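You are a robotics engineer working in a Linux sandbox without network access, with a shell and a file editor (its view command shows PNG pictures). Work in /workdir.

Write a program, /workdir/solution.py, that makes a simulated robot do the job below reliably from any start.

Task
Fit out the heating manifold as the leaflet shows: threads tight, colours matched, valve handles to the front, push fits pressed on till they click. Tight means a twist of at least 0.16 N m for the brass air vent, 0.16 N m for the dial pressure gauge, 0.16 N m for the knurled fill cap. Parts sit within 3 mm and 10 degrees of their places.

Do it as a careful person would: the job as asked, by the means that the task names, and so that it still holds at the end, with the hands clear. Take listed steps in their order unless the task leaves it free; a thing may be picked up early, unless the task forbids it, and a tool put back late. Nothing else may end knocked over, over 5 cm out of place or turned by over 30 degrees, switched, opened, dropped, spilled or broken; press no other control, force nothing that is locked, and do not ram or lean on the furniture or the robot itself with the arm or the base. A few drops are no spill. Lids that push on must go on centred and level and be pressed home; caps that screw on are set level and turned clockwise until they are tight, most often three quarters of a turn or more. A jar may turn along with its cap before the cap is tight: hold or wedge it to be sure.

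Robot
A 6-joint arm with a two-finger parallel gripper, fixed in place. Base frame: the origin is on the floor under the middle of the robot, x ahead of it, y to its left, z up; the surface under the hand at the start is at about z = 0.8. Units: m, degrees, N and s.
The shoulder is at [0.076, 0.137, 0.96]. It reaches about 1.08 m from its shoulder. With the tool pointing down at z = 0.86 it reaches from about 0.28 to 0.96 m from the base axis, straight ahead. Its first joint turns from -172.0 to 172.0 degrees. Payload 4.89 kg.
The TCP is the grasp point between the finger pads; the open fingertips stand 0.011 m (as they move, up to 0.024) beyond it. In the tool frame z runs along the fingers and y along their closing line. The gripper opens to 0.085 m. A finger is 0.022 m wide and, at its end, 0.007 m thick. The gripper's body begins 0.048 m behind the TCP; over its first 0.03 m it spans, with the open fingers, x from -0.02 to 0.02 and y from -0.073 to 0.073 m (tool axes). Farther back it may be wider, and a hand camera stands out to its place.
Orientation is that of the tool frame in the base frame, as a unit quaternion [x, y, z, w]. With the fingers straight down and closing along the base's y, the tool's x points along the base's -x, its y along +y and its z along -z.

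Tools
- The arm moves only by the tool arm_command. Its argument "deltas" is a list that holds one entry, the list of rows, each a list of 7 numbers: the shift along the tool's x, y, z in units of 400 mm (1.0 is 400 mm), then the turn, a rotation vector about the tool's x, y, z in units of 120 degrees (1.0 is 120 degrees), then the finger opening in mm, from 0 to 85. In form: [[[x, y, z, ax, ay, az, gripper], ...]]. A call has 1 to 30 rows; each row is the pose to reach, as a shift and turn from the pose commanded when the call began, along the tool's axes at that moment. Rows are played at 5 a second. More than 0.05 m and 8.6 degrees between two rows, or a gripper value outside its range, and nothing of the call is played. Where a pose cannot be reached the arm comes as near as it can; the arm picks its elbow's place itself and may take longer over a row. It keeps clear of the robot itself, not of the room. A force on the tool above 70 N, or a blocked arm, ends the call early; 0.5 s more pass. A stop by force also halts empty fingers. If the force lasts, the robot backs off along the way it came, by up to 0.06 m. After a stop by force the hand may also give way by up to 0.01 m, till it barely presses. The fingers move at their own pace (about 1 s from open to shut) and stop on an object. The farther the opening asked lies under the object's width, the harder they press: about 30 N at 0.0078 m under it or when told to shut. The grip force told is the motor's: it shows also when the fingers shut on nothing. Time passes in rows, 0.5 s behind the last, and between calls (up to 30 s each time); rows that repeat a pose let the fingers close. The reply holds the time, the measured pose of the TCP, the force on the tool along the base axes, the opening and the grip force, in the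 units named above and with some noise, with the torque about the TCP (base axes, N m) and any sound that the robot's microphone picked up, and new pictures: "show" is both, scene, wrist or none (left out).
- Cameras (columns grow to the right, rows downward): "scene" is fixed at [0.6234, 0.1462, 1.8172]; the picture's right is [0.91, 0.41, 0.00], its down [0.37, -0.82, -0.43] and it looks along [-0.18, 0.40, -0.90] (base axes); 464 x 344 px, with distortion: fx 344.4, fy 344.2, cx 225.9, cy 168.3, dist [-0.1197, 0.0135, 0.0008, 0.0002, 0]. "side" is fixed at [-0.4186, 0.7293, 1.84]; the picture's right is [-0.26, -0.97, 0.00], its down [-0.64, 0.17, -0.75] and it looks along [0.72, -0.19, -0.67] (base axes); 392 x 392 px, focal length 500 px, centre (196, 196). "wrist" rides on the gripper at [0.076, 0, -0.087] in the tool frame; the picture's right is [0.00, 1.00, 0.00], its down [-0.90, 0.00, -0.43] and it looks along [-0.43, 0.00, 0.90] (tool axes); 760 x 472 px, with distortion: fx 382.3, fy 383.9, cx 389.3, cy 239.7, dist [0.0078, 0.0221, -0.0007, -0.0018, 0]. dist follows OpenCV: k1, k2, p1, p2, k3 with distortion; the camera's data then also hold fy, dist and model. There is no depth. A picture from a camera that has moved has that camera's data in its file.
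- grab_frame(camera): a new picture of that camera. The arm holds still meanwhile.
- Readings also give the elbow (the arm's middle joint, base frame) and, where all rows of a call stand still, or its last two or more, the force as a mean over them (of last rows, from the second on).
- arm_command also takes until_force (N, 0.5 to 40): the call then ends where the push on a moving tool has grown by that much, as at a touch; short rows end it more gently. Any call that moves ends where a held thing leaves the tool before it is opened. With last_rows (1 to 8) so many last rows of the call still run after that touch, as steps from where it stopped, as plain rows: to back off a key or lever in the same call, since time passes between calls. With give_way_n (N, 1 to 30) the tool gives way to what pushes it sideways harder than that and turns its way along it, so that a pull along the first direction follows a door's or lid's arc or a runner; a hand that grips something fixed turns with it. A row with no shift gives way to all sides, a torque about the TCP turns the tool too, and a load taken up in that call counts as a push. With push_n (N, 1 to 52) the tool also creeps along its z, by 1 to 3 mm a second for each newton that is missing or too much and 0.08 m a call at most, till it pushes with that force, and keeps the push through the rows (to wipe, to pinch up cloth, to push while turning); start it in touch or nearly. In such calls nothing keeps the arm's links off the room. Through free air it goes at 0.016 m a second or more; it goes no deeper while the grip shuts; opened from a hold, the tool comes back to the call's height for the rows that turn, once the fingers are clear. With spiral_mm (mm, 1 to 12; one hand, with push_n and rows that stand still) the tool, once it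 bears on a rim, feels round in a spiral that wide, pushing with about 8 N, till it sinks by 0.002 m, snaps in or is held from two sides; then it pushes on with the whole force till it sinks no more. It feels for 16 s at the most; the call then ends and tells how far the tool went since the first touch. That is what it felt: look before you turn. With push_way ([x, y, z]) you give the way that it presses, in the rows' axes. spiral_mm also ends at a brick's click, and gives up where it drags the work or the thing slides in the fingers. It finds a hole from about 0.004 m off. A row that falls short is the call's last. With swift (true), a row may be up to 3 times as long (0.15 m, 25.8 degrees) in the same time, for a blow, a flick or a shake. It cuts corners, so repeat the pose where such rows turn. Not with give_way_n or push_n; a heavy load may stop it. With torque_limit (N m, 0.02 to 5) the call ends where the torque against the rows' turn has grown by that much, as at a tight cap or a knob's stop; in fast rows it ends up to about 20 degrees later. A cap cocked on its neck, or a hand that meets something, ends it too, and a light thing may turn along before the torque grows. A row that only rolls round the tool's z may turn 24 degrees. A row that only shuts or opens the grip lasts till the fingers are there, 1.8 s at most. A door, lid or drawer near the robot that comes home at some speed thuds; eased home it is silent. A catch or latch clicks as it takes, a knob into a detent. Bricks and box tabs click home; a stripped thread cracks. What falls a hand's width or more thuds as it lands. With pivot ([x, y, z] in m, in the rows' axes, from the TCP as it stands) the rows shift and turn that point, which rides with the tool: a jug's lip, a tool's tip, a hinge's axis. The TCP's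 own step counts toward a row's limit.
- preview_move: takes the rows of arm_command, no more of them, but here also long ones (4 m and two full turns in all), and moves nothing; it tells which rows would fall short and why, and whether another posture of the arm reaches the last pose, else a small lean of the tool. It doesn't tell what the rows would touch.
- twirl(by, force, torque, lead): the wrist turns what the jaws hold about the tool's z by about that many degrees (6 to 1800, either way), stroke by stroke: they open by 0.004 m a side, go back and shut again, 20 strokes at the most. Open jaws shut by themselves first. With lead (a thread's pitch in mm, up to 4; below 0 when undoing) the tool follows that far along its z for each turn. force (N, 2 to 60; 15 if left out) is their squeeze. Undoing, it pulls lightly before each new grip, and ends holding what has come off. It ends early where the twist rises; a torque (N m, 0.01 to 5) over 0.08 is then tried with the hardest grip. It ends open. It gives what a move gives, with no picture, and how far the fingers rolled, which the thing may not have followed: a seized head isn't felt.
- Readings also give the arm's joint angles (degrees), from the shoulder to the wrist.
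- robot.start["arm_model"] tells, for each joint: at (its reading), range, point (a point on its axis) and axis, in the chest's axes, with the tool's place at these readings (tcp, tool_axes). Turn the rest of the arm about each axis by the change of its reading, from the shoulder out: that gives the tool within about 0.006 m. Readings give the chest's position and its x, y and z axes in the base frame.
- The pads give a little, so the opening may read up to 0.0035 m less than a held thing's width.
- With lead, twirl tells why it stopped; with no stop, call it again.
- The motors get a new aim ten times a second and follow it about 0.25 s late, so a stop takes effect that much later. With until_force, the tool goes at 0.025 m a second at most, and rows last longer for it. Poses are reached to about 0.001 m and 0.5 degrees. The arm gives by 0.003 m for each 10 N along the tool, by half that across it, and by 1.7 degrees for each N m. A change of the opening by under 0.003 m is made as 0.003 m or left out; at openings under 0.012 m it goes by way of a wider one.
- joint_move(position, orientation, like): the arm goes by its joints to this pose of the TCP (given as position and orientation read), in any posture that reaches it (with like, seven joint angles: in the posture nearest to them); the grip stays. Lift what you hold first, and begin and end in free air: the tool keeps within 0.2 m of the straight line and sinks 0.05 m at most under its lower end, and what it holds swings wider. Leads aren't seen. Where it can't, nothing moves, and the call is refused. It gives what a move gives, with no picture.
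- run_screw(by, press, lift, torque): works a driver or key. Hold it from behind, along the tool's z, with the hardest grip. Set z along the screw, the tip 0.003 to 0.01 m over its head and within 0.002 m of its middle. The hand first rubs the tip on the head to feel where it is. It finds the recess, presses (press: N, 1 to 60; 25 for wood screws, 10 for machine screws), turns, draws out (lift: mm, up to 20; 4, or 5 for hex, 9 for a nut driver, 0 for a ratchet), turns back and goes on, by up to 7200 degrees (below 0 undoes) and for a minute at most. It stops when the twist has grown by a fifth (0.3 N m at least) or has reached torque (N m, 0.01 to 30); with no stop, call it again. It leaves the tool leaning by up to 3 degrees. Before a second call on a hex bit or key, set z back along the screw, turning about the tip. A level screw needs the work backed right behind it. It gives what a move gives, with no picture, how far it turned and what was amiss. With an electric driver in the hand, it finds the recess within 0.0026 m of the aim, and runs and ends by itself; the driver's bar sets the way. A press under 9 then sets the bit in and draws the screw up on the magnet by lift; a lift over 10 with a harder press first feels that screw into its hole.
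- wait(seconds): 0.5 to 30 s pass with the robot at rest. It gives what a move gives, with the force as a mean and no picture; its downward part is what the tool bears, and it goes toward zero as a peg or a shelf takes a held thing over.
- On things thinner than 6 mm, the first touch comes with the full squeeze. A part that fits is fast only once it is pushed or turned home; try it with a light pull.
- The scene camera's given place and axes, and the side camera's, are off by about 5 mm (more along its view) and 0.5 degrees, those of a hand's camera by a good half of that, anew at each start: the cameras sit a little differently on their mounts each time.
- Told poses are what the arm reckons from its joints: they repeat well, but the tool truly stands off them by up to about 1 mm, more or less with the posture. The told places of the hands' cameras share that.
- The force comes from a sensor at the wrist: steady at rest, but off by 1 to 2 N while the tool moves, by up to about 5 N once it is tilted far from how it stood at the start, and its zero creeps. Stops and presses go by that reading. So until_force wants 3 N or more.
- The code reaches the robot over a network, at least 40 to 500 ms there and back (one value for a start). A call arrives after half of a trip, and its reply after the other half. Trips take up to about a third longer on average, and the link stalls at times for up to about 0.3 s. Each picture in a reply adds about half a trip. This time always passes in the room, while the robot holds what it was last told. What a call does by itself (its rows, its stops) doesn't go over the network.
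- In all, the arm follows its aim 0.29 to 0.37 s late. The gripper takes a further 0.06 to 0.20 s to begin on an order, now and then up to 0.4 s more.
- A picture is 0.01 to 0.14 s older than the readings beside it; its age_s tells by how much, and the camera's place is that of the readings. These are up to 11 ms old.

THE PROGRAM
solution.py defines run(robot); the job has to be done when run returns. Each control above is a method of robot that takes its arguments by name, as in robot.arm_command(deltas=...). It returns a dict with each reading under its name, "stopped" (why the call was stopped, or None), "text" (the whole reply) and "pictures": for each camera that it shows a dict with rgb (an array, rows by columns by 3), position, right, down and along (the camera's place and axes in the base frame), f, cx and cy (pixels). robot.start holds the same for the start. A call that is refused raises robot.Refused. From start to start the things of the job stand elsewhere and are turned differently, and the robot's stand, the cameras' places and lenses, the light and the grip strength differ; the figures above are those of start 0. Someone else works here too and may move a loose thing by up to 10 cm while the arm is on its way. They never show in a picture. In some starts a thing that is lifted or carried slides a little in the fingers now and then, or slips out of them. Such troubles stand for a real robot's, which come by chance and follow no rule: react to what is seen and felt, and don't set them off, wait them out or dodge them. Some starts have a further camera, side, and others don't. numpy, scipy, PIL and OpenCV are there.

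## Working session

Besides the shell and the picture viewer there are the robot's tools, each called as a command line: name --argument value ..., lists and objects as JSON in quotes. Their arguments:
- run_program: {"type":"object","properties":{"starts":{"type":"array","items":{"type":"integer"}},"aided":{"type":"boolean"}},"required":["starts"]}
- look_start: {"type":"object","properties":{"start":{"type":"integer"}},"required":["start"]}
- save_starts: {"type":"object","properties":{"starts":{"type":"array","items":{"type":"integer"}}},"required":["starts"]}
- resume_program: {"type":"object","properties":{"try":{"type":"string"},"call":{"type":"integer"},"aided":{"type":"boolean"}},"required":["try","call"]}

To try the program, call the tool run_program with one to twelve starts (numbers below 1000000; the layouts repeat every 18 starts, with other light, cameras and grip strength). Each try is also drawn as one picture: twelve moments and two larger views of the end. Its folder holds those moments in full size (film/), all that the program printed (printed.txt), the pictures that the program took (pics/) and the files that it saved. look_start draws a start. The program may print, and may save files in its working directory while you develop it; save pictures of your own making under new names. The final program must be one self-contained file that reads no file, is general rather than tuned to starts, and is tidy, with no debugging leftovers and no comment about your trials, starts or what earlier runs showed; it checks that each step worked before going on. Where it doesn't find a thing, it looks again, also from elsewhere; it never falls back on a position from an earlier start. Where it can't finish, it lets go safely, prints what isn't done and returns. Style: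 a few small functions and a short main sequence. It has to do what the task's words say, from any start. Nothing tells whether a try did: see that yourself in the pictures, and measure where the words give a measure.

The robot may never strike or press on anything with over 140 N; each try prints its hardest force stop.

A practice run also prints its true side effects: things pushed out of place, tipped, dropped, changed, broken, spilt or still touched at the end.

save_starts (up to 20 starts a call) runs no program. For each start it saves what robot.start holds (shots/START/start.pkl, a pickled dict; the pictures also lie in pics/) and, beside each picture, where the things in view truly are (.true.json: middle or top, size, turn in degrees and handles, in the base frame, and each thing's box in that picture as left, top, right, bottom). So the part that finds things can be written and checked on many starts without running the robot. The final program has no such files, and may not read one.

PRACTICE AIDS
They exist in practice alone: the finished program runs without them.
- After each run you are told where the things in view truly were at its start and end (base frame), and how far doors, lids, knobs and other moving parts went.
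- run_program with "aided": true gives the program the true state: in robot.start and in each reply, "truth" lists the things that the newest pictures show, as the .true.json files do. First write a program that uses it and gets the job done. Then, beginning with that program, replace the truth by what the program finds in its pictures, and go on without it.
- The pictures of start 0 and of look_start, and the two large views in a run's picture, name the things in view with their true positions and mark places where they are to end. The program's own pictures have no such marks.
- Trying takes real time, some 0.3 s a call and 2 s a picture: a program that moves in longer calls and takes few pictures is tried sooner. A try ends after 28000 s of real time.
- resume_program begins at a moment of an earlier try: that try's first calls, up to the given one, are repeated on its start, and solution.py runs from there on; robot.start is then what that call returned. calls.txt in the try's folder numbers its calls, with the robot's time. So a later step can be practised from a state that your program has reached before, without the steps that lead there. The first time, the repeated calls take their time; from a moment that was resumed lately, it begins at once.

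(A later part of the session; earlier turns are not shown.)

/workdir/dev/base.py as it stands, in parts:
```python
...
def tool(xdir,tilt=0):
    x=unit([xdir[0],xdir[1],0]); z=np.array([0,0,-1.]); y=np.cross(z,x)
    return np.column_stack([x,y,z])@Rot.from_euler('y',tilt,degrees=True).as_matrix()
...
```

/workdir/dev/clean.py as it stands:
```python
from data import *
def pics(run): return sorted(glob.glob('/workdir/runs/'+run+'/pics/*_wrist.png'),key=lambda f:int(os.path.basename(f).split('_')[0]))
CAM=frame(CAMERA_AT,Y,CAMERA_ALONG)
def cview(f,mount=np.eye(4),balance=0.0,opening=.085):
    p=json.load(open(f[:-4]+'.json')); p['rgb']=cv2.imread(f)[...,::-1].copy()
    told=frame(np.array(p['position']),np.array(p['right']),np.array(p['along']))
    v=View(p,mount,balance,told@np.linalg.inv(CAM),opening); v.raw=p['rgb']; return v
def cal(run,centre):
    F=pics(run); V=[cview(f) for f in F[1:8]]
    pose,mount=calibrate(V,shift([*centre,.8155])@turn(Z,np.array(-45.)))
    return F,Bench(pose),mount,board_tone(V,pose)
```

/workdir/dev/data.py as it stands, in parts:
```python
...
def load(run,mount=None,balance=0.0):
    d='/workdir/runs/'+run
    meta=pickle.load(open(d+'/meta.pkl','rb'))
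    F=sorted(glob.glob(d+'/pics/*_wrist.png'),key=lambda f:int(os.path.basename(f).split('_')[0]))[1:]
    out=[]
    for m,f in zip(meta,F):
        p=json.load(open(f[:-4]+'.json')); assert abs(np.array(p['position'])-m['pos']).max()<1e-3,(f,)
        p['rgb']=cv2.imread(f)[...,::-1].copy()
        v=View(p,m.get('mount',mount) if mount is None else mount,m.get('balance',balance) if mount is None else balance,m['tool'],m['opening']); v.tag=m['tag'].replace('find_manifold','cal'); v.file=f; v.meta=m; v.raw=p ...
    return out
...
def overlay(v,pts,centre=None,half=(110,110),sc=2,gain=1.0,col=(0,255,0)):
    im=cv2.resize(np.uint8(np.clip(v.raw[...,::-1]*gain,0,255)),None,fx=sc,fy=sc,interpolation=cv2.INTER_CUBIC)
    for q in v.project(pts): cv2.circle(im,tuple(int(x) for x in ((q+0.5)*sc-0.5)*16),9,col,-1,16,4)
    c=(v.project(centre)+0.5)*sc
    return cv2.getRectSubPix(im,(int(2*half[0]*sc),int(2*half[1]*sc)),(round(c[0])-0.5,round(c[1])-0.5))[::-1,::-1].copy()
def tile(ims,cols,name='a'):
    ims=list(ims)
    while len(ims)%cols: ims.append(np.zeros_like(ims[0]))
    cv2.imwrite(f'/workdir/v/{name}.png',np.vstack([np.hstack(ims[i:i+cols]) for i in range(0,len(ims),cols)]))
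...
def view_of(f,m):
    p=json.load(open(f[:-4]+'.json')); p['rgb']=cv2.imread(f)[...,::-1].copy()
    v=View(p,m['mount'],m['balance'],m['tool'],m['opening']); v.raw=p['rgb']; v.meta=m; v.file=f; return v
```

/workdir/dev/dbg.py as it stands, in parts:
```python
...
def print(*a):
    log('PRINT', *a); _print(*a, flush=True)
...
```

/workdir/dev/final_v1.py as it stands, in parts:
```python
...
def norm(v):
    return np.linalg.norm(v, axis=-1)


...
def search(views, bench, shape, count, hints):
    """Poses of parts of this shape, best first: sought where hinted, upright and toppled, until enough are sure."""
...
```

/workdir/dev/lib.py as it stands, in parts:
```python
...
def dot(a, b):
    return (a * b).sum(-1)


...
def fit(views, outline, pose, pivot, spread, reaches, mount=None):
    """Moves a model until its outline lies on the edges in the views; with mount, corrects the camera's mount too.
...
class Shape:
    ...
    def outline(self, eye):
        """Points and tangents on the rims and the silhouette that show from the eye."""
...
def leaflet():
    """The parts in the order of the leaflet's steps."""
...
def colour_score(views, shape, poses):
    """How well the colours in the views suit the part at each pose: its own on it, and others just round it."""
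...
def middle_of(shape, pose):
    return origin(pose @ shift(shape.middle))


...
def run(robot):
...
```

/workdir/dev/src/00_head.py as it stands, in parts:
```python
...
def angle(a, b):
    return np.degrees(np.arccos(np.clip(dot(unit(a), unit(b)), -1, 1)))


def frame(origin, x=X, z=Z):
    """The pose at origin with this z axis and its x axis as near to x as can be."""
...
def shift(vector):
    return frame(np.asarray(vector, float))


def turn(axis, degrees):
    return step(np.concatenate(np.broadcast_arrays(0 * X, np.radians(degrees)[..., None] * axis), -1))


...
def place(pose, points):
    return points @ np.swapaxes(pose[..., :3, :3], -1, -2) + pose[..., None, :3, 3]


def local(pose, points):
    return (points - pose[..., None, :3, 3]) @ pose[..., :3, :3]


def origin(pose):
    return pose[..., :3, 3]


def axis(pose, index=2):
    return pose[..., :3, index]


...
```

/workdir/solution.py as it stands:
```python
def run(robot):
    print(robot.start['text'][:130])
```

```bash
cd /workdir; cp dev/final_v1.py solution.py
python3 - <<'E'
import glob,re
import numpy as np
rows=[]
for f in sorted(glob.glob('/workdir/runs/01[4-8]*/log.txt')):
    L=open(f).read().split('\n'); lean=None
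    for i,l in enumerate(L):
        m=re.search(r'lean (\d+) tip',l)
        if m: lean=int(m.group(1))
        m=re.search(r'#\d+ check_hold (.*) cpu',l)
        if m: name=m.group(1)
        if ' change [' in l:
            ch=np.array(re.search(r'change \[(.*?)\]',l).group(1).split(),float)
            g=lambda s:(np.array(re.search(r'off truth \[(.*?)\]',s).group(1).split(),float) if 'off truth' in s else None)
            rows.append((f.split('/')[3],name,lean,ch,g(L[i+1]),g(L[i+2])))
print(len(rows))
np.set_printoptions(precision=1,suppress=True)
for r in rows:
    if abs(r[3][2])>2 or (r[5] is not None and np.linalg.norm(r[5])>2.8) or (r[4] is not None and np.linalg.norm(r[4])>2.8): print(*r)
import collections
print(collections.Counter((r[1].split()[-1] if 'cap on' not in r[1] else 'wcap',r[2]) for r in rows))
E
```

```text
431
014_start12 red valve 0 [ 0.1  0.2 -0.1  0.1  0.4  0. ] [ 1.8 -0.6  2.3] [ 1.9 -0.9  2.2]
014_start12 blue valve 0 [-0.5  0.4 -0.9  0.2  0.5  0.3] [-1.  -0.3  2.6] [-0.6 -0.1  1.7]
014_start12 blue valve 0 [-0.4 -0.2 -0.6 -0.1  0.6  0.1] [ 0.6 -0.   2.9] [0.5 0.  2.2]
014_start12 blue valve 0 [-0.6 -0.5  0.3 -0.5  0.8  0.1] [ 0.1 -0.7  3.1] [-0.1 -0.5  3.3]
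014_start13 fill cap 15 [-0.7  0.2  1.1  0.9  0.1 -0. ] [-0.9 -2.5  0.9] [-0.4 -3.1  2. ]
014_start13 yellow valve 45 [ 0.  -0.6 -1.6 -0.3  0.2 -0.2] [ 1.1 -1.4  2.4] [ 0.6 -1.6  0.8]
014_start14 cap on the blue tail 0 [-0.1 -0.7 -4.2 -0.2 -0.3  0. ] [-0.7 -0.5  0.9] [-0.1 -0.5 -3.3]
014_start3 air vent 30 [ 0.4  0.9 -4.5  1.2 -0.3  0. ] [ 0.8 -1.3 -0.4] [ 1.  -1.  -4.9]
014_start3 fill cap 0 [ 0.1  0.1 -0.5  0.3 -0.2  0. ] [0.4 0.1 3.3] [0.5 0.2 2.7]
014_start3 yellow valve 0 [ 0.6  0.1 -0.3 -0.2 -0.4  0.1] [-1.8  0.5  2.7] [-1.6  0.1  2.5]
014_start3 red tail 0 [ 0.9 -1.7  0.4 -1.1 -0.5 -0. ] [ 0.3 -0.5  2.9] [-0.1  0.4  3.3]
014_start3 yellow tail 0 [-2.1 -1.1  0.7 -0.3  1.3 -0. ] [-0.3 -0.8  2.3] [-0.8  0.4  3. ]
014_start3 cap on the blue tail 0 [ 0.7  0.  -0.5  0.4  0.1  0. ] [0.3 1.2 3.1] [-0.4  1.2  2.7]
014_start3 cap on the yellow tail 0 [-0.   0.3  0.4  0.1  0.  -0. ] [ 0.4 -0.5  2.7] [ 0.2 -0.3  3.1]
014_start4 pressure gauge 0 [ 0.4  0.  -2.4  0.9 -0.5 -0. ] [ 0.1 -0.   4.3] [-0.2  0.1  1.9]
014_start4 yellow valve 0 [-0.1 -0.  -7.9  0.3 -0.   0.2] [-1.5 -1.6 20.3] [-1.7 -1.5 12.4]
014_start4 yellow valve 0 [-0.8  0.  -9.3 -0.   0.7  0.3] [-1.9  0.1 11.7] [-1.8  0.4  2.3]
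014_start4 cap on the blue tail 0 [  0.4  -0.2 -10.2  -0.3  -0.7  -0. ] [-0.1 -1.  13.2] [-0.  -0.7  3. ]
014_start5 yellow tail 15 [-0.4  0.6 -4.1  0.4  0.5 -0. ] [-0.1  1.3  5. ] [0.1 1.6 1. ]
014_start7 air vent 75 [ 0.2  0.1  1.2 -0.2 -0.4 -0. ] [ 2.9  2.4 -0.4] [2.7 2.6 0.8]
014_start7 air vent 75 [-0.   0.4  1.3 -0.3  0.1  0. ] [ 4.8  3.6 -1.4] [ 4.5  4.1 -0.1]
014_start7 air vent 75 [ 0.9  0.  -6.1 -0.  -1.4  0. ] [6.4 4.7 0.1] [ 6.6  4.8 -5.9]
014_start7 yellow valve 0 [-0.5  0.3 -0.1  0.6  0.1 -0.1] [0.3 0.3 3. ] [0.3 0.8 2.9]
016_start75 pressure gauge 45 [-0.1 -0.2 -3.7 -0.  -0.  -0. ] [-0.   0.3 -0.5] [-0.2  0.4 -4.1]
016_start75 red valve 45 [ 0.3 -1.6  0.6 -1.2 -0.  -0. ] [-2.   0.3  0.6] [-3.   0.   1.3]
016_start75 red valve 105 [-4.   0.2 -0.2 -0.3  1.5  0. ] [ 1.2  0.6 -0.4] [ 1.1  1.1 -3.6]
016_start77 fill cap 0 [-0.5 -0.9  0.1 -0.3  0.3  0. ] [-2.   0.2  0.8] [-2.9 -0.2  0.9]
016_start77 yellow valve 0 [-0.  -0.3 -0.2  0.1  0.1  0. ] [-2.7  0.   1.1] [-3.1 -0.   0.9]
016_start77 red tail 15 [-1.  -0.   0.2 -0.   0.5 -0. ] [-2.3  0.6 -0.8] [-2.7  1.  -0.7]
016_start77 cap on the red tail 60 [ 1.   0.1 -1.4  0.7 -0.9 -0. ] [-1.9  0.1  0.3] [-2.7 -0.  -1.1]
016_start79 pressure gauge 0 [-0.3  0.2  0.1  0.6  0.6 -0. ] [-0.2 -0.9  2.6] [-0.1 -0.9  2.7]
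016_start79 fill cap 0 [-0.6 -0.3 -0.9 -0.9  0.7 -0. ] [-1.   0.2  2.9] [-0.4  0.2  2. ]
016_start79 red valve 0 [ 0.1 -0.1  0.1 -0.1  0.6  0. ] [ 0.5 -0.9  3.7] [ 0.5 -1.4  3.7]
016_start79 blue valve 0 [ 0.1  0.3 -0.2  0.1  0.2  0. ] [-0.3 -0.3  3.2] [-0.  -0.5  3. ]
016_start79 yellow valve 0 [ 0.1  0.4 -0.2  0.7  0.6 -0. ] [ 0.2 -0.   3.3] [ 0.3 -0.4  3.1]
016_start79 cap on the red tail 0 [ 0.4 -0.1 -1.2 -0.   0.1 -0. ] [ 0.2 -0.8  4.3] [ 0.2 -0.3  3.1]
016_start79 cap on the blue tail 0 [-0.1 -0.  -0.5 -0.1  0.2  0. ] [-0.1 -0.3  3.9] [-0.  -0.3  3.4]
016_start79 cap on the yellow tail 0 [-0.7  0.3 -0.8 -0.  -0.2 -0. ] [-0.5  0.6  3.7] [-0.3 -0.2  3. ]
016_start82 red valve 90 [-0.1 -0.3  0.   0.2 -0.2 -0. ] [-0.3 -0.9  3.6] [-0.7 -0.7  3.5]
016_start82 blue valve 15 [-0.7 -0.3 -1.8 -0.4  1.5 -0. ] [ 1.3 -1.5  3.3] [ 1.2 -1.6  1.3]
016_start82 yellow tail 0 [ 0.7  0.4 -2.6  0.2 -0.2 -0. ] [ 0.9 -0.7  3.7] [ 1.  -0.1  1.1]
016_start84 blue valve 60 [ 0.3  1.3 -1.8  1.3  0.   0. ] [ 4.2 -0.4 -0.2] [ 4.8 -0.7 -2. ]
016_start85 blue tail 0 [-0.  -1.6 -5.1 -1.   0.  -0. ] [-0.3  0.6  4.9] [-0.3  1.4 -0.2]
016_start86 red tail 0 [ -0.4  -0.7 -10.3  -0.4   0.3   0. ] [1.1 1.6 8. ] [ 0.7  1.8 -2.3]
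017_start72 yellow valve 0 [-0.2 -0.1 -0.  -0.   0.2 -0. ] [-0.8 -0.   3. ] [-0.8  0.   3. ]
017_start72 cap on the red tail 0 [ 0.   0.6 -0.3  0.2 -0.1  0. ] [-0.4  0.2  2.8] [-0.  -0.2  2.4]
017_start73 yellow valve 0 [ 0.1  0.3 -0.6  0.1  0.5 -0. ] [0.6 1.1 3.4] [0.8 0.7 2.8]
017_start78 blue valve 15 [-0.8 -0.1 -1.3 -0.6  2.2 -0. ] [0.8 0.4 2.9] [0.9 0.1 1.3]
017_start78 blue tail 0 [-0.7 -0.1 -1.8 -0.2  0.7  0. ] [-10.8 -24.   16.9] [-11.  -24.1  15.1]
017_start78 blue tail 90 [-0.5 -0.8 -0.1 -0.7  0.2 -0. ] [  1.1  -0.4 -10. ] [  1.4  -0.1 -10.1]
017_start78 yellow tail 0 [-0.5  0.4 -2.8  0.2  0.  -0. ] [0.9 1.1 3.2] [1.3 1.4 0.4]
017_start83 pressure gauge 30 [ 0.3 -0.4 -4.  -0.3 -1.   0. ] [-0.3 -1.8  0.7] [ 0.  -1.9 -3.3]
017_start83 yellow valve 0 [ -0.8   0.6 -15.7   0.7   0.9  -0. ] [-0.8  0.2 17.6] [-0.4  0.6  1.8]
017_start83 blue tail 0 [ 0.2  0.5 -5.6  0.   0.   0. ] [0.  0.7 6.1] [0.5 0.6 0.5]
017_start83 cap on the red tail 0 [-0.   0.2 -2.1  0.2 -0.  -0. ] [-0.   0.6  2.3] [-0.1  0.8  0.2]
017_start83 cap on the blue tail 0 [  0.5  -0.1 -13.2  -0.5  -0.1   0. ] [-0.5 -0.8 16.4] [-0.1 -0.6  3.2]
017_start87 blue tail 0 [ -2.   -0.1 -15.7   0.1   1.2  -0. ] [-0.1  0.1 14.6] [-0.2  1.2 -1.1]
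017_start88 pressure gauge 0 [ 0.   0.1  0.3  0.2 -0.2  0. ] [-0.2 -1.8  2.2] [-0.1 -1.8  2.5]
017_start88 pressure gauge 0 [ 0.8  0.5 -0.7  1.  -0.5 -0. ] [-1.8 -1.5  1.7] [-2.3 -1.2  1. ]
017_start89 fill cap 0 [-0.3  0.3 -2.3 -0.3  0.3  0. ] [1.9 0.7 2.7] [1.8 1.1 0.4]
017_start89 red valve 0 [-0.4 -0.  -2.6  0.2 -0.5 -0. ] [0.5 0.4 2.3] [ 0.4  1.  -0.3]
017_start89 yellow valve 0 [-0.4 -0.1 -2.7 -0.4 -0.6 -0. ] [0.8 0.6 2.2] [ 0.9  1.3 -0.5]
017_start89 blue tail 90 [ 0.6 -0.1 -2.  -0.4 -0.6 -0. ] [ 1.8 -0.6 -9.1] [  1.7  -0.8 -11.1]
018_start113 blue tail 0 [-0.7  0.3 -2.5 -0.2  0.1  0. ] None None
018_start117 air vent 45 [-1.7 -0.7 -3.2 -0.7  0.8  0. ] None None
018_start120 blue valve 60 [ 0.7 -0.5 -3.8  0.2 -0.2  0. ] None None
018_start120 yellow tail 0 [ 1.7 -0.6 -3.  -0.1 -0.9  0. ] None None
Counter({('valve', 0): 91, ('tail', 0): 85, ('wcap', 0): 67, ('cap', 0): 30, ('gauge', 0): 24, ('vent', 75): 10, ('valve', 15): 10, ('vent', 45): 9, ('wcap', 75): 9, ('valve', 60): 8, ('vent', 60): 7, ('tail', 15): 7, ('vent', 90): 6, ('gauge', 45): 6, ('vent', 30): 6, ('valve', 105): 6, ('valve', 90): 5, ('valve', 75): 4, ('vent', 0): 4, ('valve', 45): 4, ('wcap', 15): 4, ('valve', 30): 3, ('wcap', 60): 3, ('wcap', 90): 3, ('gauge', 105): 2, ('gauge', 15): 2, ('tail', 75): 2, ('gauge', 120): 2, ('tail', 90): 2, ('gauge', 30): 2, ('cap', 15): 1, ('cap', 120): 1, ('cap', 60): 1, ('wcap', 45): 1, ('tail', 120): 1, ('gauge', 75): 1, ('wcap', 30): 1, ('vent', 120): 1})
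```

```bash
cd /workdir/dev; grep -h -B3 -A2 "spiral" ../runs/01[4-8]*/log.txt | grep -A2 -B3 "spiral_mm.*roll [-0-9]* force" | cut -c1-190 | head -70
cat > t42.py <<'E'
from data import *
import re
cases=[]
names={p.name:p for p in leaflet()}
for d in sorted(glob.glob('/workdir/runs/01[4-8]*')):
    if not os.path.exists(d+'/log.txt') or not os.path.exists(d+'/meta.pkl'): continue
    try: meta=pickle.load(open(d+'/meta.pkl','rb'))
    except Exception as e: print(d,e); continue
    F=sorted(glob.glob(d+'/pics/*_wrist.png'),key=lambda f:int(os.path.basename(f).split('_')[0]))[1:]
    M=[(m,f) for m,f in zip(meta,F) if m['tag']=='check_hold']
    L=open(d+'/log.txt').read().split('\n'); k=-1; ctx=None; run=[]
    for i,l in enumerate(L):
        m=re.search(r'lean (\d+) tip',l)
        if m: lean=int(m.group(1))
        if re.search(r'#\d+ (set_in|lay_down) ',l): ctx=l.split()[2]
        if re.search(r'#\d+ check_hold ',l): k+=1
        if ' change [' in l and k<len(M):
            m,f=M[k]; vec=lambda key,s:np.array(re.search(key+r' \[(.*?)\]',s).group(1).replace(',',' ').split(),float)
            ax=vec('axis',L[i+1])
            if ctx!='set_in' or ax[2]<.999: continue
            p=json.load(open(f[:-4]+'.json')); assert abs(np.array(p['position'])-m['pos']).max()<1e-3
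            off=vec('off truth',L[i+1]) if 'off truth' in L[i+1] else None
            run.append(dict(run=os.path.basename(d),f=f,m={a:b for a,b in m.items() if a!='truth'},name=m['part'],lean=lean,mid=vec('mid',L[i+1])/1e3,off=off,old=vec('change',l)))
    offs=[c['off'] for c in run if c['off'] is not None]
    for c in run: c['true']=None if c['off'] is None else c['off']-np.median(offs,0)
    cases+=run
pickle.dump(cases,open('hold.pkl','wb')); print(len(cases),sum(c['true'] is not None for c in cases))
E
OMP_NUM_THREADS=1 python3 -u t42.py
```

```text
 918.9       after  mid [-86.8   1.3 194.1] axis [0.01, -0.01, 1.0] | off truth [-0.3 -2.1  0.8] tilt 1/0 yaw 45.0
 922.6     #243 {'until_force': 5} foot [-87.1  -0.3 117.2] roll 0 stopped=row 7: F force=[-0.2, 0.1, -0.1] gripper=0.0149
 924.5     #244 {'push_n': 8} foot [-86.7  -0.  108.2] roll 0 force=[-0.2, -0.4, 0.3] gripper=0.0149
 942.5     #245 {'push_n': 8, 'spiral_mm': 4} foot [-86.2   0.   97.5] roll 0 force=[0.8, 0.0, 7.4] gripper=0.0144 the too=[-0.0002, -0.0005, -0.0018]
 942.5 #245 let_go red tail cpu 155
 945.8 #247 press_home red tail cpu 155
--
 769.7       after  mid [ 29.7  -0.5 128.1] axis [-0.0, -0.0, 1.0] | off truth [-1.7 -1.5 12.4] tilt 0/1 yaw -27.0
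 772.8     #201 {'until_force': 5} foot [29.5 -0.8 80.5] roll -18 stopped=row 4: F force=[1.1, -0.8, -2.7] gripper=0.0248
 774.5     #202 {'push_n': 8} foot [29.4 -0.7 76.3] roll -18 force=[-0.4, -3.6, 4.6] gripper=0.0248
 791.5     #203 {'push_n': 8, 'spiral_mm': 4} foot [29.6  1.1 71. ] roll -17 force=[-1.5, 1.5, 6.3] gripper=0.0248 the too=[0.0015, 0.0001, -0.0052]
 793.1 #204 check_hold yellow valve cpu 151
 794.0       change [-0.8  0.  -9.3 -0.   0.7  0.3] width 24.8
--
 163.3       after  mid [-144.7   -0.1  127.7] axis [-0.01, -0.0, 1.0] | off truth [2.7 2.6 0.8] tilt 1/1 yaw 39.0
 167.0     #68 {'until_force': 5} foot [-145.1   -0.1   63.9] roll 13 stopped=row 6: F force=[-0.8, 0.0, 1.1] gripper=0.0312
 168.8     #69 {'push_n': 8} foot [-145.    -0.1   63.8] roll 13 force=[-0.1, 0.5, 7.5] gripper=0.0312
 185.8     #70 {'push_n': 8, 'spiral_mm': 4} foot [-144.8    1.5   62.3] roll 14 force=[-0.9, -2.5, 4.8] gripper=0.0307 the too=[0.0011, 0.001, -0.0014]
 187.4 #71 check_hold air vent cpu 121
 188.5       change [-0.   0.4  1.3 -0.3  0.1  0. ] width 30.7
--
 188.5       after  mid [-145.8    1.4  125.9] axis [-0.01, 0.0, 1.0] | off truth [ 4.5  4.1 -0.1] tilt 0/7 yaw 40.0
 192.1     #74 {'until_force': 5} foot [-145.6   -0.2   63.8] roll 13 stopped=row 6: F force=[0.1, 0.0, 1.3] gripper=0.0307
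 193.9     #75 {'push_n': 8} foot [-145.5   -0.3   63.7] roll 13 force=[0.2, 0.0, 7.3] gripper=0.0307
 211.1     #76 {'push_n': 8, 'spiral_mm': 4} foot [-146.1    2.5   62.7] roll 14 force=[-1.1, -1.1, 7.9] gripper=0.03 the too=[0.001, 0.0015, -0.0007]
 212.8 #77 check_hold air vent cpu 121
 213.9       change [ 0.9  0.  -6.1 -0.  -1.4  0. ] width 30.0
--
1199.2       after  mid [ 28.6   1.7 191.7] axis [0.0, -0.0, 1.0] | off truth [-0.2  1.4 -0.5] tilt 0/0 yaw -42.0
1203.4     #308 {'until_force': 5} foot [ 29.3   0.5 115.1] roll -1 stopped=row 7: F force=[0.9, 0.5, 1.6] gripper=0.0148
1205.5     #309 {'push_n': 8} foot [ 29.2   0.3 110.5] roll -1 force=[2.7, 0.6, 1.1] gripper=0.0148
1224.0     #310 {'push_n': 8, 'spiral_mm': 4} foot [29.4  0.7 96.3] roll -1 force=[-1.4, 0.9, 8.4] gripper=0.0144 the too=[0.0007, -0.0002, -0.0013]
1224.0 #310 let_go yellow tail cpu 181
1227.9 #312 press_home yellow tail cpu 181
--
1077.3       after  mid [-86.5   2.  192.8] axis [0.0, -0.02, 1.0] | off truth [-0.8  0.7  0.8] tilt 1/0 yaw -39.0
1081.7     #290 {'until_force': 5} foot [-87.3   1.1 114.6] roll -5 stopped=row 7: F force=[0.2, 1.7, 0.8] gripper=0.0148
1084.0     #291 {'push_n': 8} foot [-87.1   1.3 114.3] roll -6 force=[-0.9, 3.3, 8.7] gripper=0.0148
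1102.7     #292 {'push_n': 8, 'spiral_mm': 4} foot [-86.5   0.9  96.9] roll -4 force=[0.7, 3.9, 8.0] gripper=0.0144 the too=[-0.0002, -0.0007, -0.0008]
1102.7 #292 let_go red tail cpu 175
1106.7 #294 press_home red tail cpu 175
--
1166.7       after  mid [ 28.5  -0.1 192.3] axis [0.01, 0.01, 1.0] | off truth [-0.3 -2.6  0.8] tilt 1/3 yaw -23.0
1170.0     #424 {'until_force': 5} foot [ 29.    0.2 118. ] roll -3 stopped=row 7: F force=[-4.6, -2.0, 5.5] gripper=0.0147
1171.9     #425 {'push_n': 8} foot [ 29.3   0.4 117.9] roll -3 force=[-6.0, -2.2, 7.5] gripper=0.0147
1189.0     #426 {'push_n': 8, 'spiral_mm': 4} foot [ 30.8   2.6 116.2] roll -2 force=[-4.8, -1.6, 10.6] gripper=0.0143 the too=[0.0022, 0.0009, -0.0018]
1190.5 #427 check_hold yellow tail cpu 128
1191.4       change [ 0.4 -0.5  0.  -0.3 -0.3 -0. ] width 14.3
--
1501.1       after  mid [-29.3  -1.1 231.1] axis [-0.0, -0.01, 1.0] | off truth [ 0.6 -1.7 -0.2] tilt 1/2 yaw -59.0
1504.8     #586 {'until_force': 5} foot [-29.1  -0.5 184.4] roll -9 stopped=row 8: F force=[0.1, -2.2, 1.5] gripper=0.0248
1506.7     #587 {'push_n': 8} foot [-28.8  -0.2 179.6] roll -9 force=[-1.1, -2.1, 1.8] gripper=0.0248
1525.1     #588 {'push_n': 8, 'spiral_mm': 4} foot [-28.   -0.4 166.8] roll -9 force=[0.0, -2.1, 8.3] gripper=0.0248 the too=[0.0006, -0.0005, -0.0001]
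1525.1 #588 let_go cap on the blue tail cpu 192
1528.4 #590 press_home cap on the blue tail cpu 192
--
1175.5       after  mid [ 29.4   0.4 192.8] axis [-0.0, -0.02, 1.0] | off truth [0.6 0.1 1.2] tilt 1/0 yaw -37.0
1178.9     #421 {'until_force': 5} foot [ 28.9   0.7 116.1] roll -12 stopped=row 6: F force=[0.7, -0.1, 1.6] gripper=0.0149
1180.9     #422 {'push_n': 8} foot [ 28.7   0.  108.7] roll -12 force=[0.9, -0.3, 1.1] gripper=0.0149
1198.8     #423 {'push_n': 8, 'spiral_mm': 4} foot [29.2  0.1 98.1] roll -12 force=[1.6, -0.3, 9.7] gripper=0.0144 the too=[-0.0005, -0.0002, -0.0013]
1198.8 #423 let_go yellow tail cpu 125
1202.2 #425 press_home yellow tail cpu 125
--
1320.2       after  mid [-85.6   2.2 227.9] axis [0.0, 0.0, 1.0] | off truth [-0.1  0.8  0.2] tilt 0/0 yaw 157.0
1324.3     #451 {'until_force': 5} foot [-87.2   0.3 185.1] roll -4 stopped=row 8: F force=[0.1, 0.6, -0.3] gripper=0.0243
1326.4     #452 {'push_n': 8} foot [-87.2   0.3 179.7] roll -4 force=[0.1, 0.7, -0.9] gripper=0.0243
1344.7     #453 {'push_n': 8, 'spiral_mm': 4} foot [-86.4  -0.1 167.5] roll -4 force=[-0.9, 2.1, 7.0] gripper=0.0243 the too=[0.0005, -0.0004, -0.0001]
1344.7 #453 let_go cap on the red tail cpu 143
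1348.4 #455 press_home cap on the red tail cpu 143
400 301
```

```bash
cd /workdir/dev; nproc; free -g | head -2; cat > t43.py <<'E'
from data import *
from multiprocessing import Pool
cases=pickle.load(open('hold.pkl','rb')); names={p.name:p for p in leaflet()}
def one(c):
    m=c['m']; view=view_of(c['f'],m); shape=names[c['name']].shape; b=m['bench']; tool=m['tool']
    pose=b@shift(c['mid'])@turn(Z,np.array(-90.))@shift(-shape.middle)
    tips=origin(tool@shift(.015*Z))
    gripped = origin(pose) + axis(pose) * np.clip(dot(tips - origin(pose), axis(pose)), *shape.hold)
    pivot = frame(gripped, np.cross(axis(tool, 1), axis(pose)), axis(pose)); out=[]
    for slide in np.arange(-.002, 0.021, 0.002):
        for tilt in (0,-2.5,2.5):
            st=shift(-slide*Z)@pivot@turn(Y,np.array(tilt))@np.linalg.inv(pivot)@pose
            f,_,s=fit([view], shape.whole.outline, st, pivot,[0.001, 0.0005, 0.002, 0.01, 0.04, 0], [5, 3, 2, 2])
            d=(middle_of(shape,f)-middle_of(shape,pose))@b[:3,:3]*1e3; foot=(origin(f)-origin(pose))@b[:3,:3]*1e3
            out.append([slide*1e3,tilt,s,float(colour_score([view],shape.whole,f)),*d,*foot,angle(axis(f),axis(pose))])
    return np.array(out)
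if __name__=='__main__':
    t=time.time()
    with Pool(3) as p: R=p.map(one,cases,4)
    pickle.dump(R,open('holdfits.pkl','wb')); print(time.time()-t)
E
OMP_NUM_THREADS=1 timeout 570 python3 -u t43.py
```

```text
2
               total        used        free      shared  buff/cache   available
Mem:               3           0           3           0           0           3
73.40941524505615
```

```bash
cd /workdir/dev; cat > t44.py <<'E'
import pickle,numpy as np
np.set_printoptions(precision=1,suppress=True,linewidth=200)
C=pickle.load(open('hold.pkl','rb')); R=pickle.load(open('holdfits.pkl','rb'))
def ev(name,score,show=False):
    E=[];bad=[];U=[]
    for c,r in zip(C,R):
        k=np.argmax(score(r))
        if c['true'] is None: U.append(r[k,6]); continue
        if np.linalg.norm(c['true'][:2])>4 or c['true'][2]<-5: continue
        e=r[k,4:7]+c['true']; E.append(e)
        if abs(e[2])>3.2: bad.append((c['run'],c['name'],c['lean'],c['true'].round(1).tolist(),r[k,[6,2,3,10]].round(2).tolist()))
    E=np.array(E); print(name,'n',len(E),'rms',np.sqrt((E**2).mean(0)).round(2),'bad',len(bad),'unaided slides',np.sort(U)[:5])
    if show:
        for b in bad: print('    ',*b)
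ev('old',lambda r:r[:,2]-.005*r[:,0]-9*(r[:,1]!=0)-9*(r[:,0]<0),True)
ev('tilts',lambda r:r[:,2]-.005*r[:,0]-9*(r[:,0]<0),True)
for tp in (0,.01,.02):
  for w in (0,.15,.3):
    for step in (0,.04,.08):
        ev('tp %.2f col %.2f step %.2f'%(tp,w,step),lambda r:r[:,2]+w*r[:,3]-.004*abs(r[:,6])-step*np.clip(abs(r[:,6])/3,0,1)-tp*r[:,10])
E
python3 t44.py
```

```text
old n 296 rms [0.6 0.7 1.3] bad 7 unaided slides [-5.9 -3.9 -3.7 -3.  -2.1]
     014_start12 air vent 45 [0.0, -1.6, -3.6] [-1.7, 0.23, 0.5, 0.33]
     014_start14 cap on the blue tail 0 [-0.3, -0.2, -0.2] [-4.03, 0.2, 1.26, 0.47]
     014_start3 air vent 30 [0.5, -1.6, -2.9] [-4.47, 0.12, 0.59, 1.22]
     016_start75 pressure gauge 45 [0.2, 0.0, -2.0] [-2.32, 0.33, 0.29, 0.08]
     016_start79 air vent 60 [-0.1, -1.0, -2.8] [-1.98, 0.15, 0.68, 0.15]
     017_start72 yellow tail 75 [-0.4, -1.1, -3.2] [-0.16, 0.29, 1.29, 0.48]
     017_start83 blue tail 0 [0.2, 0.5, 3.8] [-7.54, 0.61, 1.79, 0.22]
tilts n 296 rms [0.6 0.7 1.3] bad 6 unaided slides [-3.9 -3.7 -3.  -2.7 -2.4]
     014_start12 air vent 45 [0.0, -1.6, -3.6] [-1.7, 0.23, 0.5, 0.33]
     016_start75 pressure gauge 45 [0.2, 0.0, -2.0] [-2.32, 0.33, 0.29, 0.08]
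     017_start72 yellow tail 75 [-0.4, -1.1, -3.2] [-1.77, 0.32, 1.16, 2.36]
     017_start78 air vent 45 [0.7, 0.6, -1.5] [-1.71, 0.78, 1.16, 2.39]
     017_start88 red tail 0 [-0.2, -0.1, -1.2] [-3.6, 0.38, 1.37, 3.02]
     017_start88 blue tail 15 [0.7, 0.8, -1.0] [-7.78, 0.3, 0.35, 4.62]
tp 0.00 col 0.00 step 0.00 n 296 rms [0.6 0.7 1.3] bad 5 unaided slides [-3.7 -3.  -2.7 -2.4 -2.2]
tp 0.00 col 0.00 step 0.04 n 296 rms [0.6 0.7 1.2] bad 4 unaided slides [-3.  -2.4 -1.9 -1.4 -1.4]
tp 0.00 col 0.00 step 0.08 n 296 rms [0.7 0.7 1. ] bad 2 unaided slides [-3.  -2.4 -1.9 -1.4 -1.4]
tp 0.00 col 0.15 step 0.00 n 296 rms [0.6 0.7 1.1] bad 5 unaided slides [-3.  -2.7 -2.4 -1.9 -1.9]
tp 0.00 col 0.15 step 0.04 n 296 rms [0.6 0.7 1. ] bad 2 unaided slides [-3.  -2.7 -2.4 -1.9 -1.9]
tp 0.00 col 0.15 step 0.08 n 296 rms [0.6 0.7 1. ] bad 2 unaided slides [-2.4 -1.9 -1.8 -1.4 -1.4]
tp 0.00 col 0.30 step 0.00 n 296 rms [0.6 0.7 1.6] bad 7 unaided slides [-20.   -3.   -2.7  -2.4  -1.9]
tp 0.00 col 0.30 step 0.04 n 296 rms [0.6 0.7 1.5] bad 5 unaided slides [-20.   -2.7  -2.4  -1.9  -1.9]
tp 0.00 col 0.30 step 0.08 n 296 rms [0.6 0.7 1. ] bad 2 unaided slides [-2.7 -2.4 -1.9 -1.8 -1.4]
tp 0.01 col 0.00 step 0.00 n 296 rms [0.6 0.7 1.1] bad 3 unaided slides [-3.  -2.7 -2.4 -2.1 -1.9]
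tp 0.01 col 0.00 step 0.04 n 296 rms [0.6 0.7 1.1] bad 3 unaided slides [-3.  -2.7 -2.4 -1.9 -1.4]
tp 0.01 col 0.00 step 0.08 n 296 rms [0.6 0.7 1. ] bad 3 unaided slides [-3.  -2.4 -1.9 -1.4 -1.4]
tp 0.01 col 0.15 step 0.00 n 296 rms [0.6 0.7 1.1] bad 4 unaided slides [-3.  -2.7 -2.4 -1.9 -1.9]
tp 0.01 col 0.15 step 0.04 n 296 rms [0.6 0.7 1. ] bad 2 unaided slides [-3.  -2.7 -2.4 -1.9 -1.9]
tp 0.01 col 0.15 step 0.08 n 296 rms [0.6 0.7 1. ] bad 2 unaided slides [-2.4 -1.9 -1.8 -1.4 -1.4]
tp 0.01 col 0.30 step 0.00 n 296 rms [0.6 0.7 1.7] bad 6 unaided slides [-20.   -3.   -2.7  -2.4  -1.9]
tp 0.01 col 0.30 step 0.04 n 296 rms [0.6 0.7 1.6] bad 4 unaided slides [-20.   -2.7  -2.4  -1.9  -1.9]
tp 0.01 col 0.30 step 0.08 n 296 rms [0.6 0.7 1.6] bad 3 unaided slides [-20.   -2.7  -2.4  -1.9  -1.8]
tp 0.02 col 0.00 step 0.00 n 296 rms [0.6 0.7 1.1] bad 3 unaided slides [-3.  -2.7 -2.4 -2.1 -1.9]
tp 0.02 col 0.00 step 0.04 n 296 rms [0.6 0.7 1.1] bad 3 unaided slides [-3.  -2.7 -2.4 -1.9 -1.9]
tp 0.02 col 0.00 step 0.08 n 296 rms [0.6 0.7 1. ] bad 2 unaided slides [-2.4 -1.9 -1.5 -1.4 -1.4]
tp 0.02 col 0.15 step 0.00 n 296 rms [0.6 0.7 1.1] bad 4 unaided slides [-3.  -2.7 -2.4 -2.1 -1.9]
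tp 0.02 col 0.15 step 0.04 n 296 rms [0.6 0.7 1. ] bad 2 unaided slides [-3.  -2.7 -2.4 -1.9 -1.9]
tp 0.02 col 0.15 step 0.08 n 296 rms [0.6 0.7 1. ] bad 2 unaided slides [-2.4 -1.9 -1.8 -1.5 -1.4]
tp 0.02 col 0.30 step 0.00 n 296 rms [0.6 0.7 1.6] bad 5 unaided slides [-20.   -3.   -2.7  -2.4  -1.9]
tp 0.02 col 0.30 step 0.04 n 296 rms [0.6 0.7 1.6] bad 4 unaided slides [-20.   -2.7  -2.4  -1.9  -1.9]
tp 0.02 col 0.30 step 0.08 n 296 rms [0.6 0.7 1.6] bad 3 unaided slides [-20.   -2.4  -1.9  -1.8  -1.5]
```

```bash
cd /workdir/dev; cat > t45.py <<'E'
from data import *
C=pickle.load(open('hold.pkl','rb')); R=pickle.load(open('holdfits.pkl','rb')); names={p.name:p for p in leaflet()}
sc=lambda r:r[:,2]+.15*r[:,3]-.004*abs(r[:,6])-.06*np.clip(abs(r[:,6])/3,0,1)-.01*r[:,10]
S=np.array([r[np.argmax(sc(r)),2] for r in R]); print(np.percentile(S,[1,5,10,25,50,75]))
ims=[]
for i in np.argsort(S)[:12]:
    c=C[i]; m=c['m']; view=view_of(c['f'],m); shape=names[c['name']].shape.whole; b=m['bench']; r=R[i][np.argmax(sc(R[i]))]
    pose=b@shift(c['mid'])@turn(Z,np.array(-90.))@shift(-shape.middle)
    mid=middle_of(shape,pose)+b[:3,:3]@r[4:7]/1e3; foot=origin(pose)+b[:3,:3]@r[7:10]/1e3
    p=frame(foot,axis(pose,0),mid-foot)
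    print(i,c['run'],c['name'],c['lean'],c['true'],r[[2,3,6,10]])
    ims.append(overlay(view,place(p,shape.outline(local(p,origin(view.camera)[None])[0])[0]),middle_of(shape,pose),(70,95),1.4,1.5))
tile(ims,6)
E
OMP_NUM_THREADS=1 python3 -u t45.py
```

```text
[0.236 0.307 0.348 0.407 0.481 0.558]
210 017_start72 yellow valve 0 [-0.5 -0.   1.5] [ 0.201  0.901 -0.052  0.162]
205 017_start72 air vent 45 [ 1.2  0.3 -2.5] [0.209 0.255 0.136 1.367]
208 017_start72 red valve 0 [ 0.  -0.3  0.8] [ 0.213  1.371 -0.425  0.331]
209 017_start72 blue valve 15 [-0.6  0.5  0.6] [0.23  0.964 0.124 2.724]
44 014_start14 cap on the blue tail 0 [-0.3  -0.15 -0.15] [0.236 1.444 0.738 2.142]
110 016_start75 red valve 45 [-1.8  0.  -0.9] [0.241 1.218 0.898 0.468]
285 017_start88 blue tail 15 [ 0.7   0.85 -0.95] [ 0.241  0.986 -2.168  2.651]
37 014_start14 red valve 0 [-0.5   0.05  0.35] [0.249 1.316 0.046 0.353]
39 014_start14 yellow valve 0 [-0.1   0.65  0.75] [0.26  0.952 0.    0.329]
108 016_start75 pressure gauge 45 [ 0.2  0.  -2. ] [0.265 0.758 1.692 0.146]
216 017_start72 cap on the blue tail 0 [ 0.1 -0.9  0.3] [0.276 1.295 0.019 3.101]
55 014_start3 cap on the red tail 0 [-0.3  0.2 -0.4] [0.28  1.593 2.16  1.791]
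```

View /workdir/v/a.png

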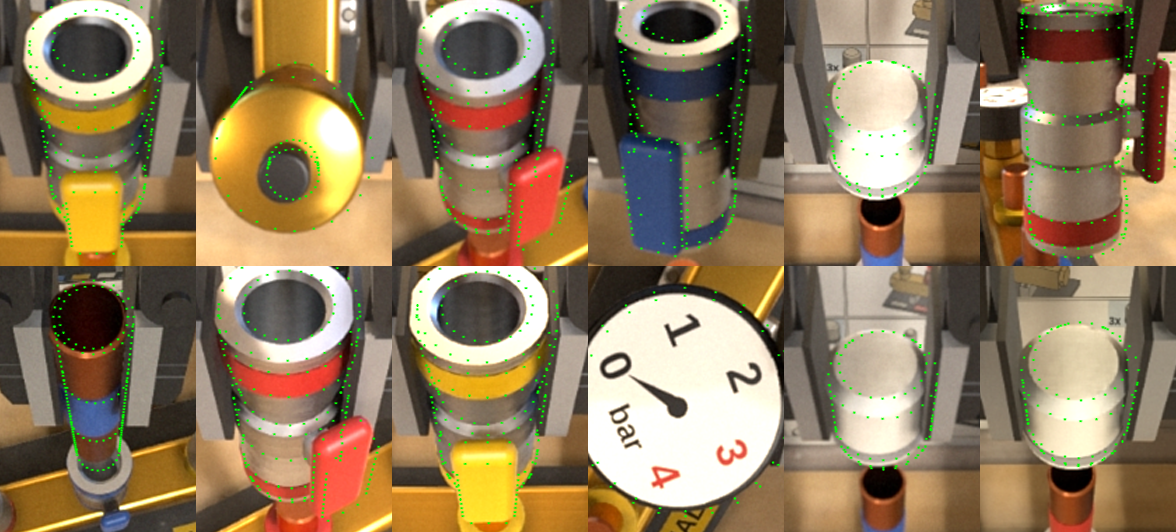

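```bash
cd /workdir/dev; cat > t43.py <<'E'
from clean import *
from multiprocessing import Pool
cases=pickle.load(open('hold.pkl','rb')); names={p.name:p for p in leaflet()}
def one(c):
    m=c['m']; view=view_of(c['f'],m); shape=names[c['name']].shape; b=m['bench']; tool=m['tool']
    pose=b@shift(c['mid'])@turn(Z,np.array(-90.))@shift(-shape.middle)
    tips=origin(tool@shift(.015*Z))
    gripped = origin(pose) + axis(pose) * np.clip(dot(tips - origin(pose), axis(pose)), *shape.hold)
    pivot = frame(gripped, np.cross(axis(tool, 1), axis(pose)), axis(pose)); out=[]
    for slide in np.arange(-.002, 0.021, 0.002):
      for tilt in (0,-2.5,2.5):
        for side in (0,-.001,.001):
            st=shift(-slide*Z+side*axis(tool,1))@pivot@turn(Y,np.array(tilt))@np.linalg.inv(pivot)@pose
            f,_,s=fit([view], shape.whole.outline, st, pivot,[0.001, 0.0005, 0.002, 0.01, 0.04, 0], [5, 3, 2, 2])
            d=(middle_of(shape,f)-middle_of(shape,pose))@b[:3,:3]*1e3; foot=(origin(f)-origin(pose))@b[:3,:3]*1e3
            out.append([slide*1e3,tilt,s,float(colour_score([view],shape.whole,f)),*d,*foot,angle(axis(f),axis(pose)),side*1e3,*(axis(tool,1)@b[:3,:3])])
    return np.array(out)
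if __name__=='__main__':
    t=time.time()
    with Pool(2) as p: R=p.map(one,cases,4)
    pickle.dump(R,open('holdfits.pkl','wb')); print(time.time()-t)
E
OMP_NUM_THREADS=1 timeout 570 python3 -u t43.py
cat > t44.py <<'E'
import pickle,numpy as np
np.set_printoptions(precision=1,suppress=True,linewidth=200)
C=pickle.load(open('hold.pkl','rb')); R=pickle.load(open('holdfits.pkl','rb'))
def ev(name,score,show=False):
    E=[];bad=[];U=[];S=[];Yy=[];T=[]
    for c,r in zip(C,R):
        k=np.argmax(score(r)); S.append(r[k,2]); T.append(r[k,10])
        if c['true'] is None: U.append(r[k,6]); continue
        if np.linalg.norm(c['true'][:2])>4 or c['true'][2]<-5: continue
        e=r[k,4:7]+c['true']; E.append(e); y=r[k,12:15]; Yy.append([e@y,c['true']@y])
        if abs(e[2])>3.2: bad.append((c['run'],c['name'],c['lean'],c['true'].round(1).tolist(),r[k,[6,2,3,10]].round(2).tolist()))
    E=np.array(E); print(name,'rms',np.sqrt((E**2).mean(0)).round(2).tolist(),'y kept/dropped',np.std(Yy,0).round(2).tolist(),'bad',len(bad),'un',np.sort(U)[:3],'sup',np.percentile(S,[1,10,50]).round(2).tolist(),'tilt',np.percentile(T,[50,90]))
    if show:
        for b in bad: print('    ',*b)
ev('old',lambda r:r[:,2]-.005*r[:,0]-9*(r[:,1]!=0)-9*(r[:,0]<0)-9*(r[:,11]!=0))
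for name,mask in (('all',lambda r:0),('notilt',lambda r:r[:,1]!=0)):
 for tp in (.01,.02):
  for w in (0,.15):
    for step in (0,.05):
        ev(name+' tp %.2f col %.2f step %.2f'%(tp,w,step),lambda r:r[:,2]+w*r[:,3]-.004*abs(r[:,6])-step*np.clip(abs(r[:,6])/3,0,1)-tp*r[:,10]-9*mask(r),tp==.01 and w>0 and step>0)
E
python3 t44.py
```

```text
185.44785404205322
old rms [0.64, 0.71, 1.31] y kept/dropped [0.46, 0.41] bad 7 un [-5.9 -3.9 -3.7] sup [0.16, 0.28, 0.46] tilt [0.5 1.3]
all tp 0.01 col 0.00 step 0.00 rms [0.79, 0.72, 1.05] y kept/dropped [0.7, 0.41] bad 2 un [-3.2 -2.7 -2.3] sup [0.36, 0.42, 0.52] tilt [0.7 2. ]
all tp 0.01 col 0.00 step 0.05 rms [0.79, 0.72, 1.0] y kept/dropped [0.69, 0.41] bad 2 un [-2.3 -2.2 -2.1] sup [0.35, 0.42, 0.51] tilt [0.7 2.1]
all tp 0.01 col 0.15 step 0.00 rms [0.8, 0.73, 0.99] y kept/dropped [0.7, 0.41] bad 1 un [-3.2 -2.7 -2.3] sup [0.35, 0.42, 0.52] tilt [0.7 2. ]
all tp 0.01 col 0.15 step 0.05 rms [0.79, 0.73, 0.94] y kept/dropped [0.7, 0.41] bad 1 un [-2.7 -2.3 -2.2] sup [0.35, 0.42, 0.51] tilt [0.7 2. ]
     017_start78 air vent 45 [0.7, 0.6, -1.5] [-1.71, 0.78, 1.16, 2.39]
all tp 0.02 col 0.00 step 0.00 rms [0.79, 0.72, 1.04] y kept/dropped [0.7, 0.41] bad 2 un [-3.2 -2.7 -2.3] sup [0.35, 0.42, 0.51] tilt [0.6 1.8]
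all tp 0.02 col 0.00 step 0.05 rms [0.79, 0.72, 1.0] y kept/dropped [0.7, 0.41] bad 2 un [-3.2 -2.3 -2.1] sup [0.35, 0.42, 0.51] tilt [0.6 1.7]
all tp 0.02 col 0.15 step 0.00 rms [0.8, 0.73, 0.99] y kept/dropped [0.7, 0.41] bad 1 un [-3.2 -2.7 -2.3] sup [0.34, 0.42, 0.51] tilt [0.6 1.8]
all tp 0.02 col 0.15 step 0.05 rms [0.79, 0.72, 0.94] y kept/dropped [0.7, 0.41] bad 1 un [-2.7 -2.3 -2.2] sup [0.35, 0.42, 0.51] tilt [0.6 1.8]
notilt tp 0.01 col 0.00 step 0.00 rms [0.79, 0.74, 1.08] y kept/dropped [0.7, 0.41] bad 2 un [-3.2 -3.  -2.1] sup [0.32, 0.4, 0.51] tilt [0.5 1.2]
notilt tp 0.01 col 0.00 step 0.05 rms [0.79, 0.72, 1.0] y kept/dropped [0.7, 0.41] bad 2 un [-3.2 -2.1 -1.9] sup [0.32, 0.4, 0.51] tilt [0.5 1.2]
notilt tp 0.01 col 0.15 step 0.00 rms [0.8, 0.73, 1.01] y kept/dropped [0.7, 0.41] bad 1 un [-3.6 -3.2 -3. ] sup [0.32, 0.4, 0.51] tilt [0.5 1.2]
notilt tp 0.01 col 0.15 step 0.05 rms [0.8, 0.73, 0.97] y kept/dropped [0.7, 0.41] bad 1 un [-3.2 -2.1 -1.9] sup [0.32, 0.4, 0.51] tilt [0.5 1.2]
     014_start14 pressure gauge 45 [0.3, 1.0, -0.4] [-3.78, 0.53, 0.43, 0.23]
notilt tp 0.02 col 0.00 step 0.00 rms [0.79, 0.73, 1.07] y kept/dropped [0.7, 0.41] bad 2 un [-3.6 -3.2 -3. ] sup [0.32, 0.4, 0.51] tilt [0.5 1.2]
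notilt tp 0.02 col 0.00 step 0.05 rms [0.8, 0.73, 0.99] y kept/dropped [0.7, 0.41] bad 2 un [-3.2 -2.1 -1.9] sup [0.32, 0.4, 0.51] tilt [0.5 1.2]
notilt tp 0.02 col 0.15 step 0.00 rms [0.8, 0.73, 1.01] y kept/dropped [0.7, 0.41] bad 1 un [-3.6 -3.2 -3. ] sup [0.32, 0.4, 0.51] tilt [0.5 1.2]
notilt tp 0.02 col 0.15 step 0.05 rms [0.8, 0.73, 0.97] y kept/dropped [0.7, 0.41] bad 1 un [-3.6 -3.2 -2.1] sup [0.32, 0.4, 0.51] tilt [0.5 1.2]
```

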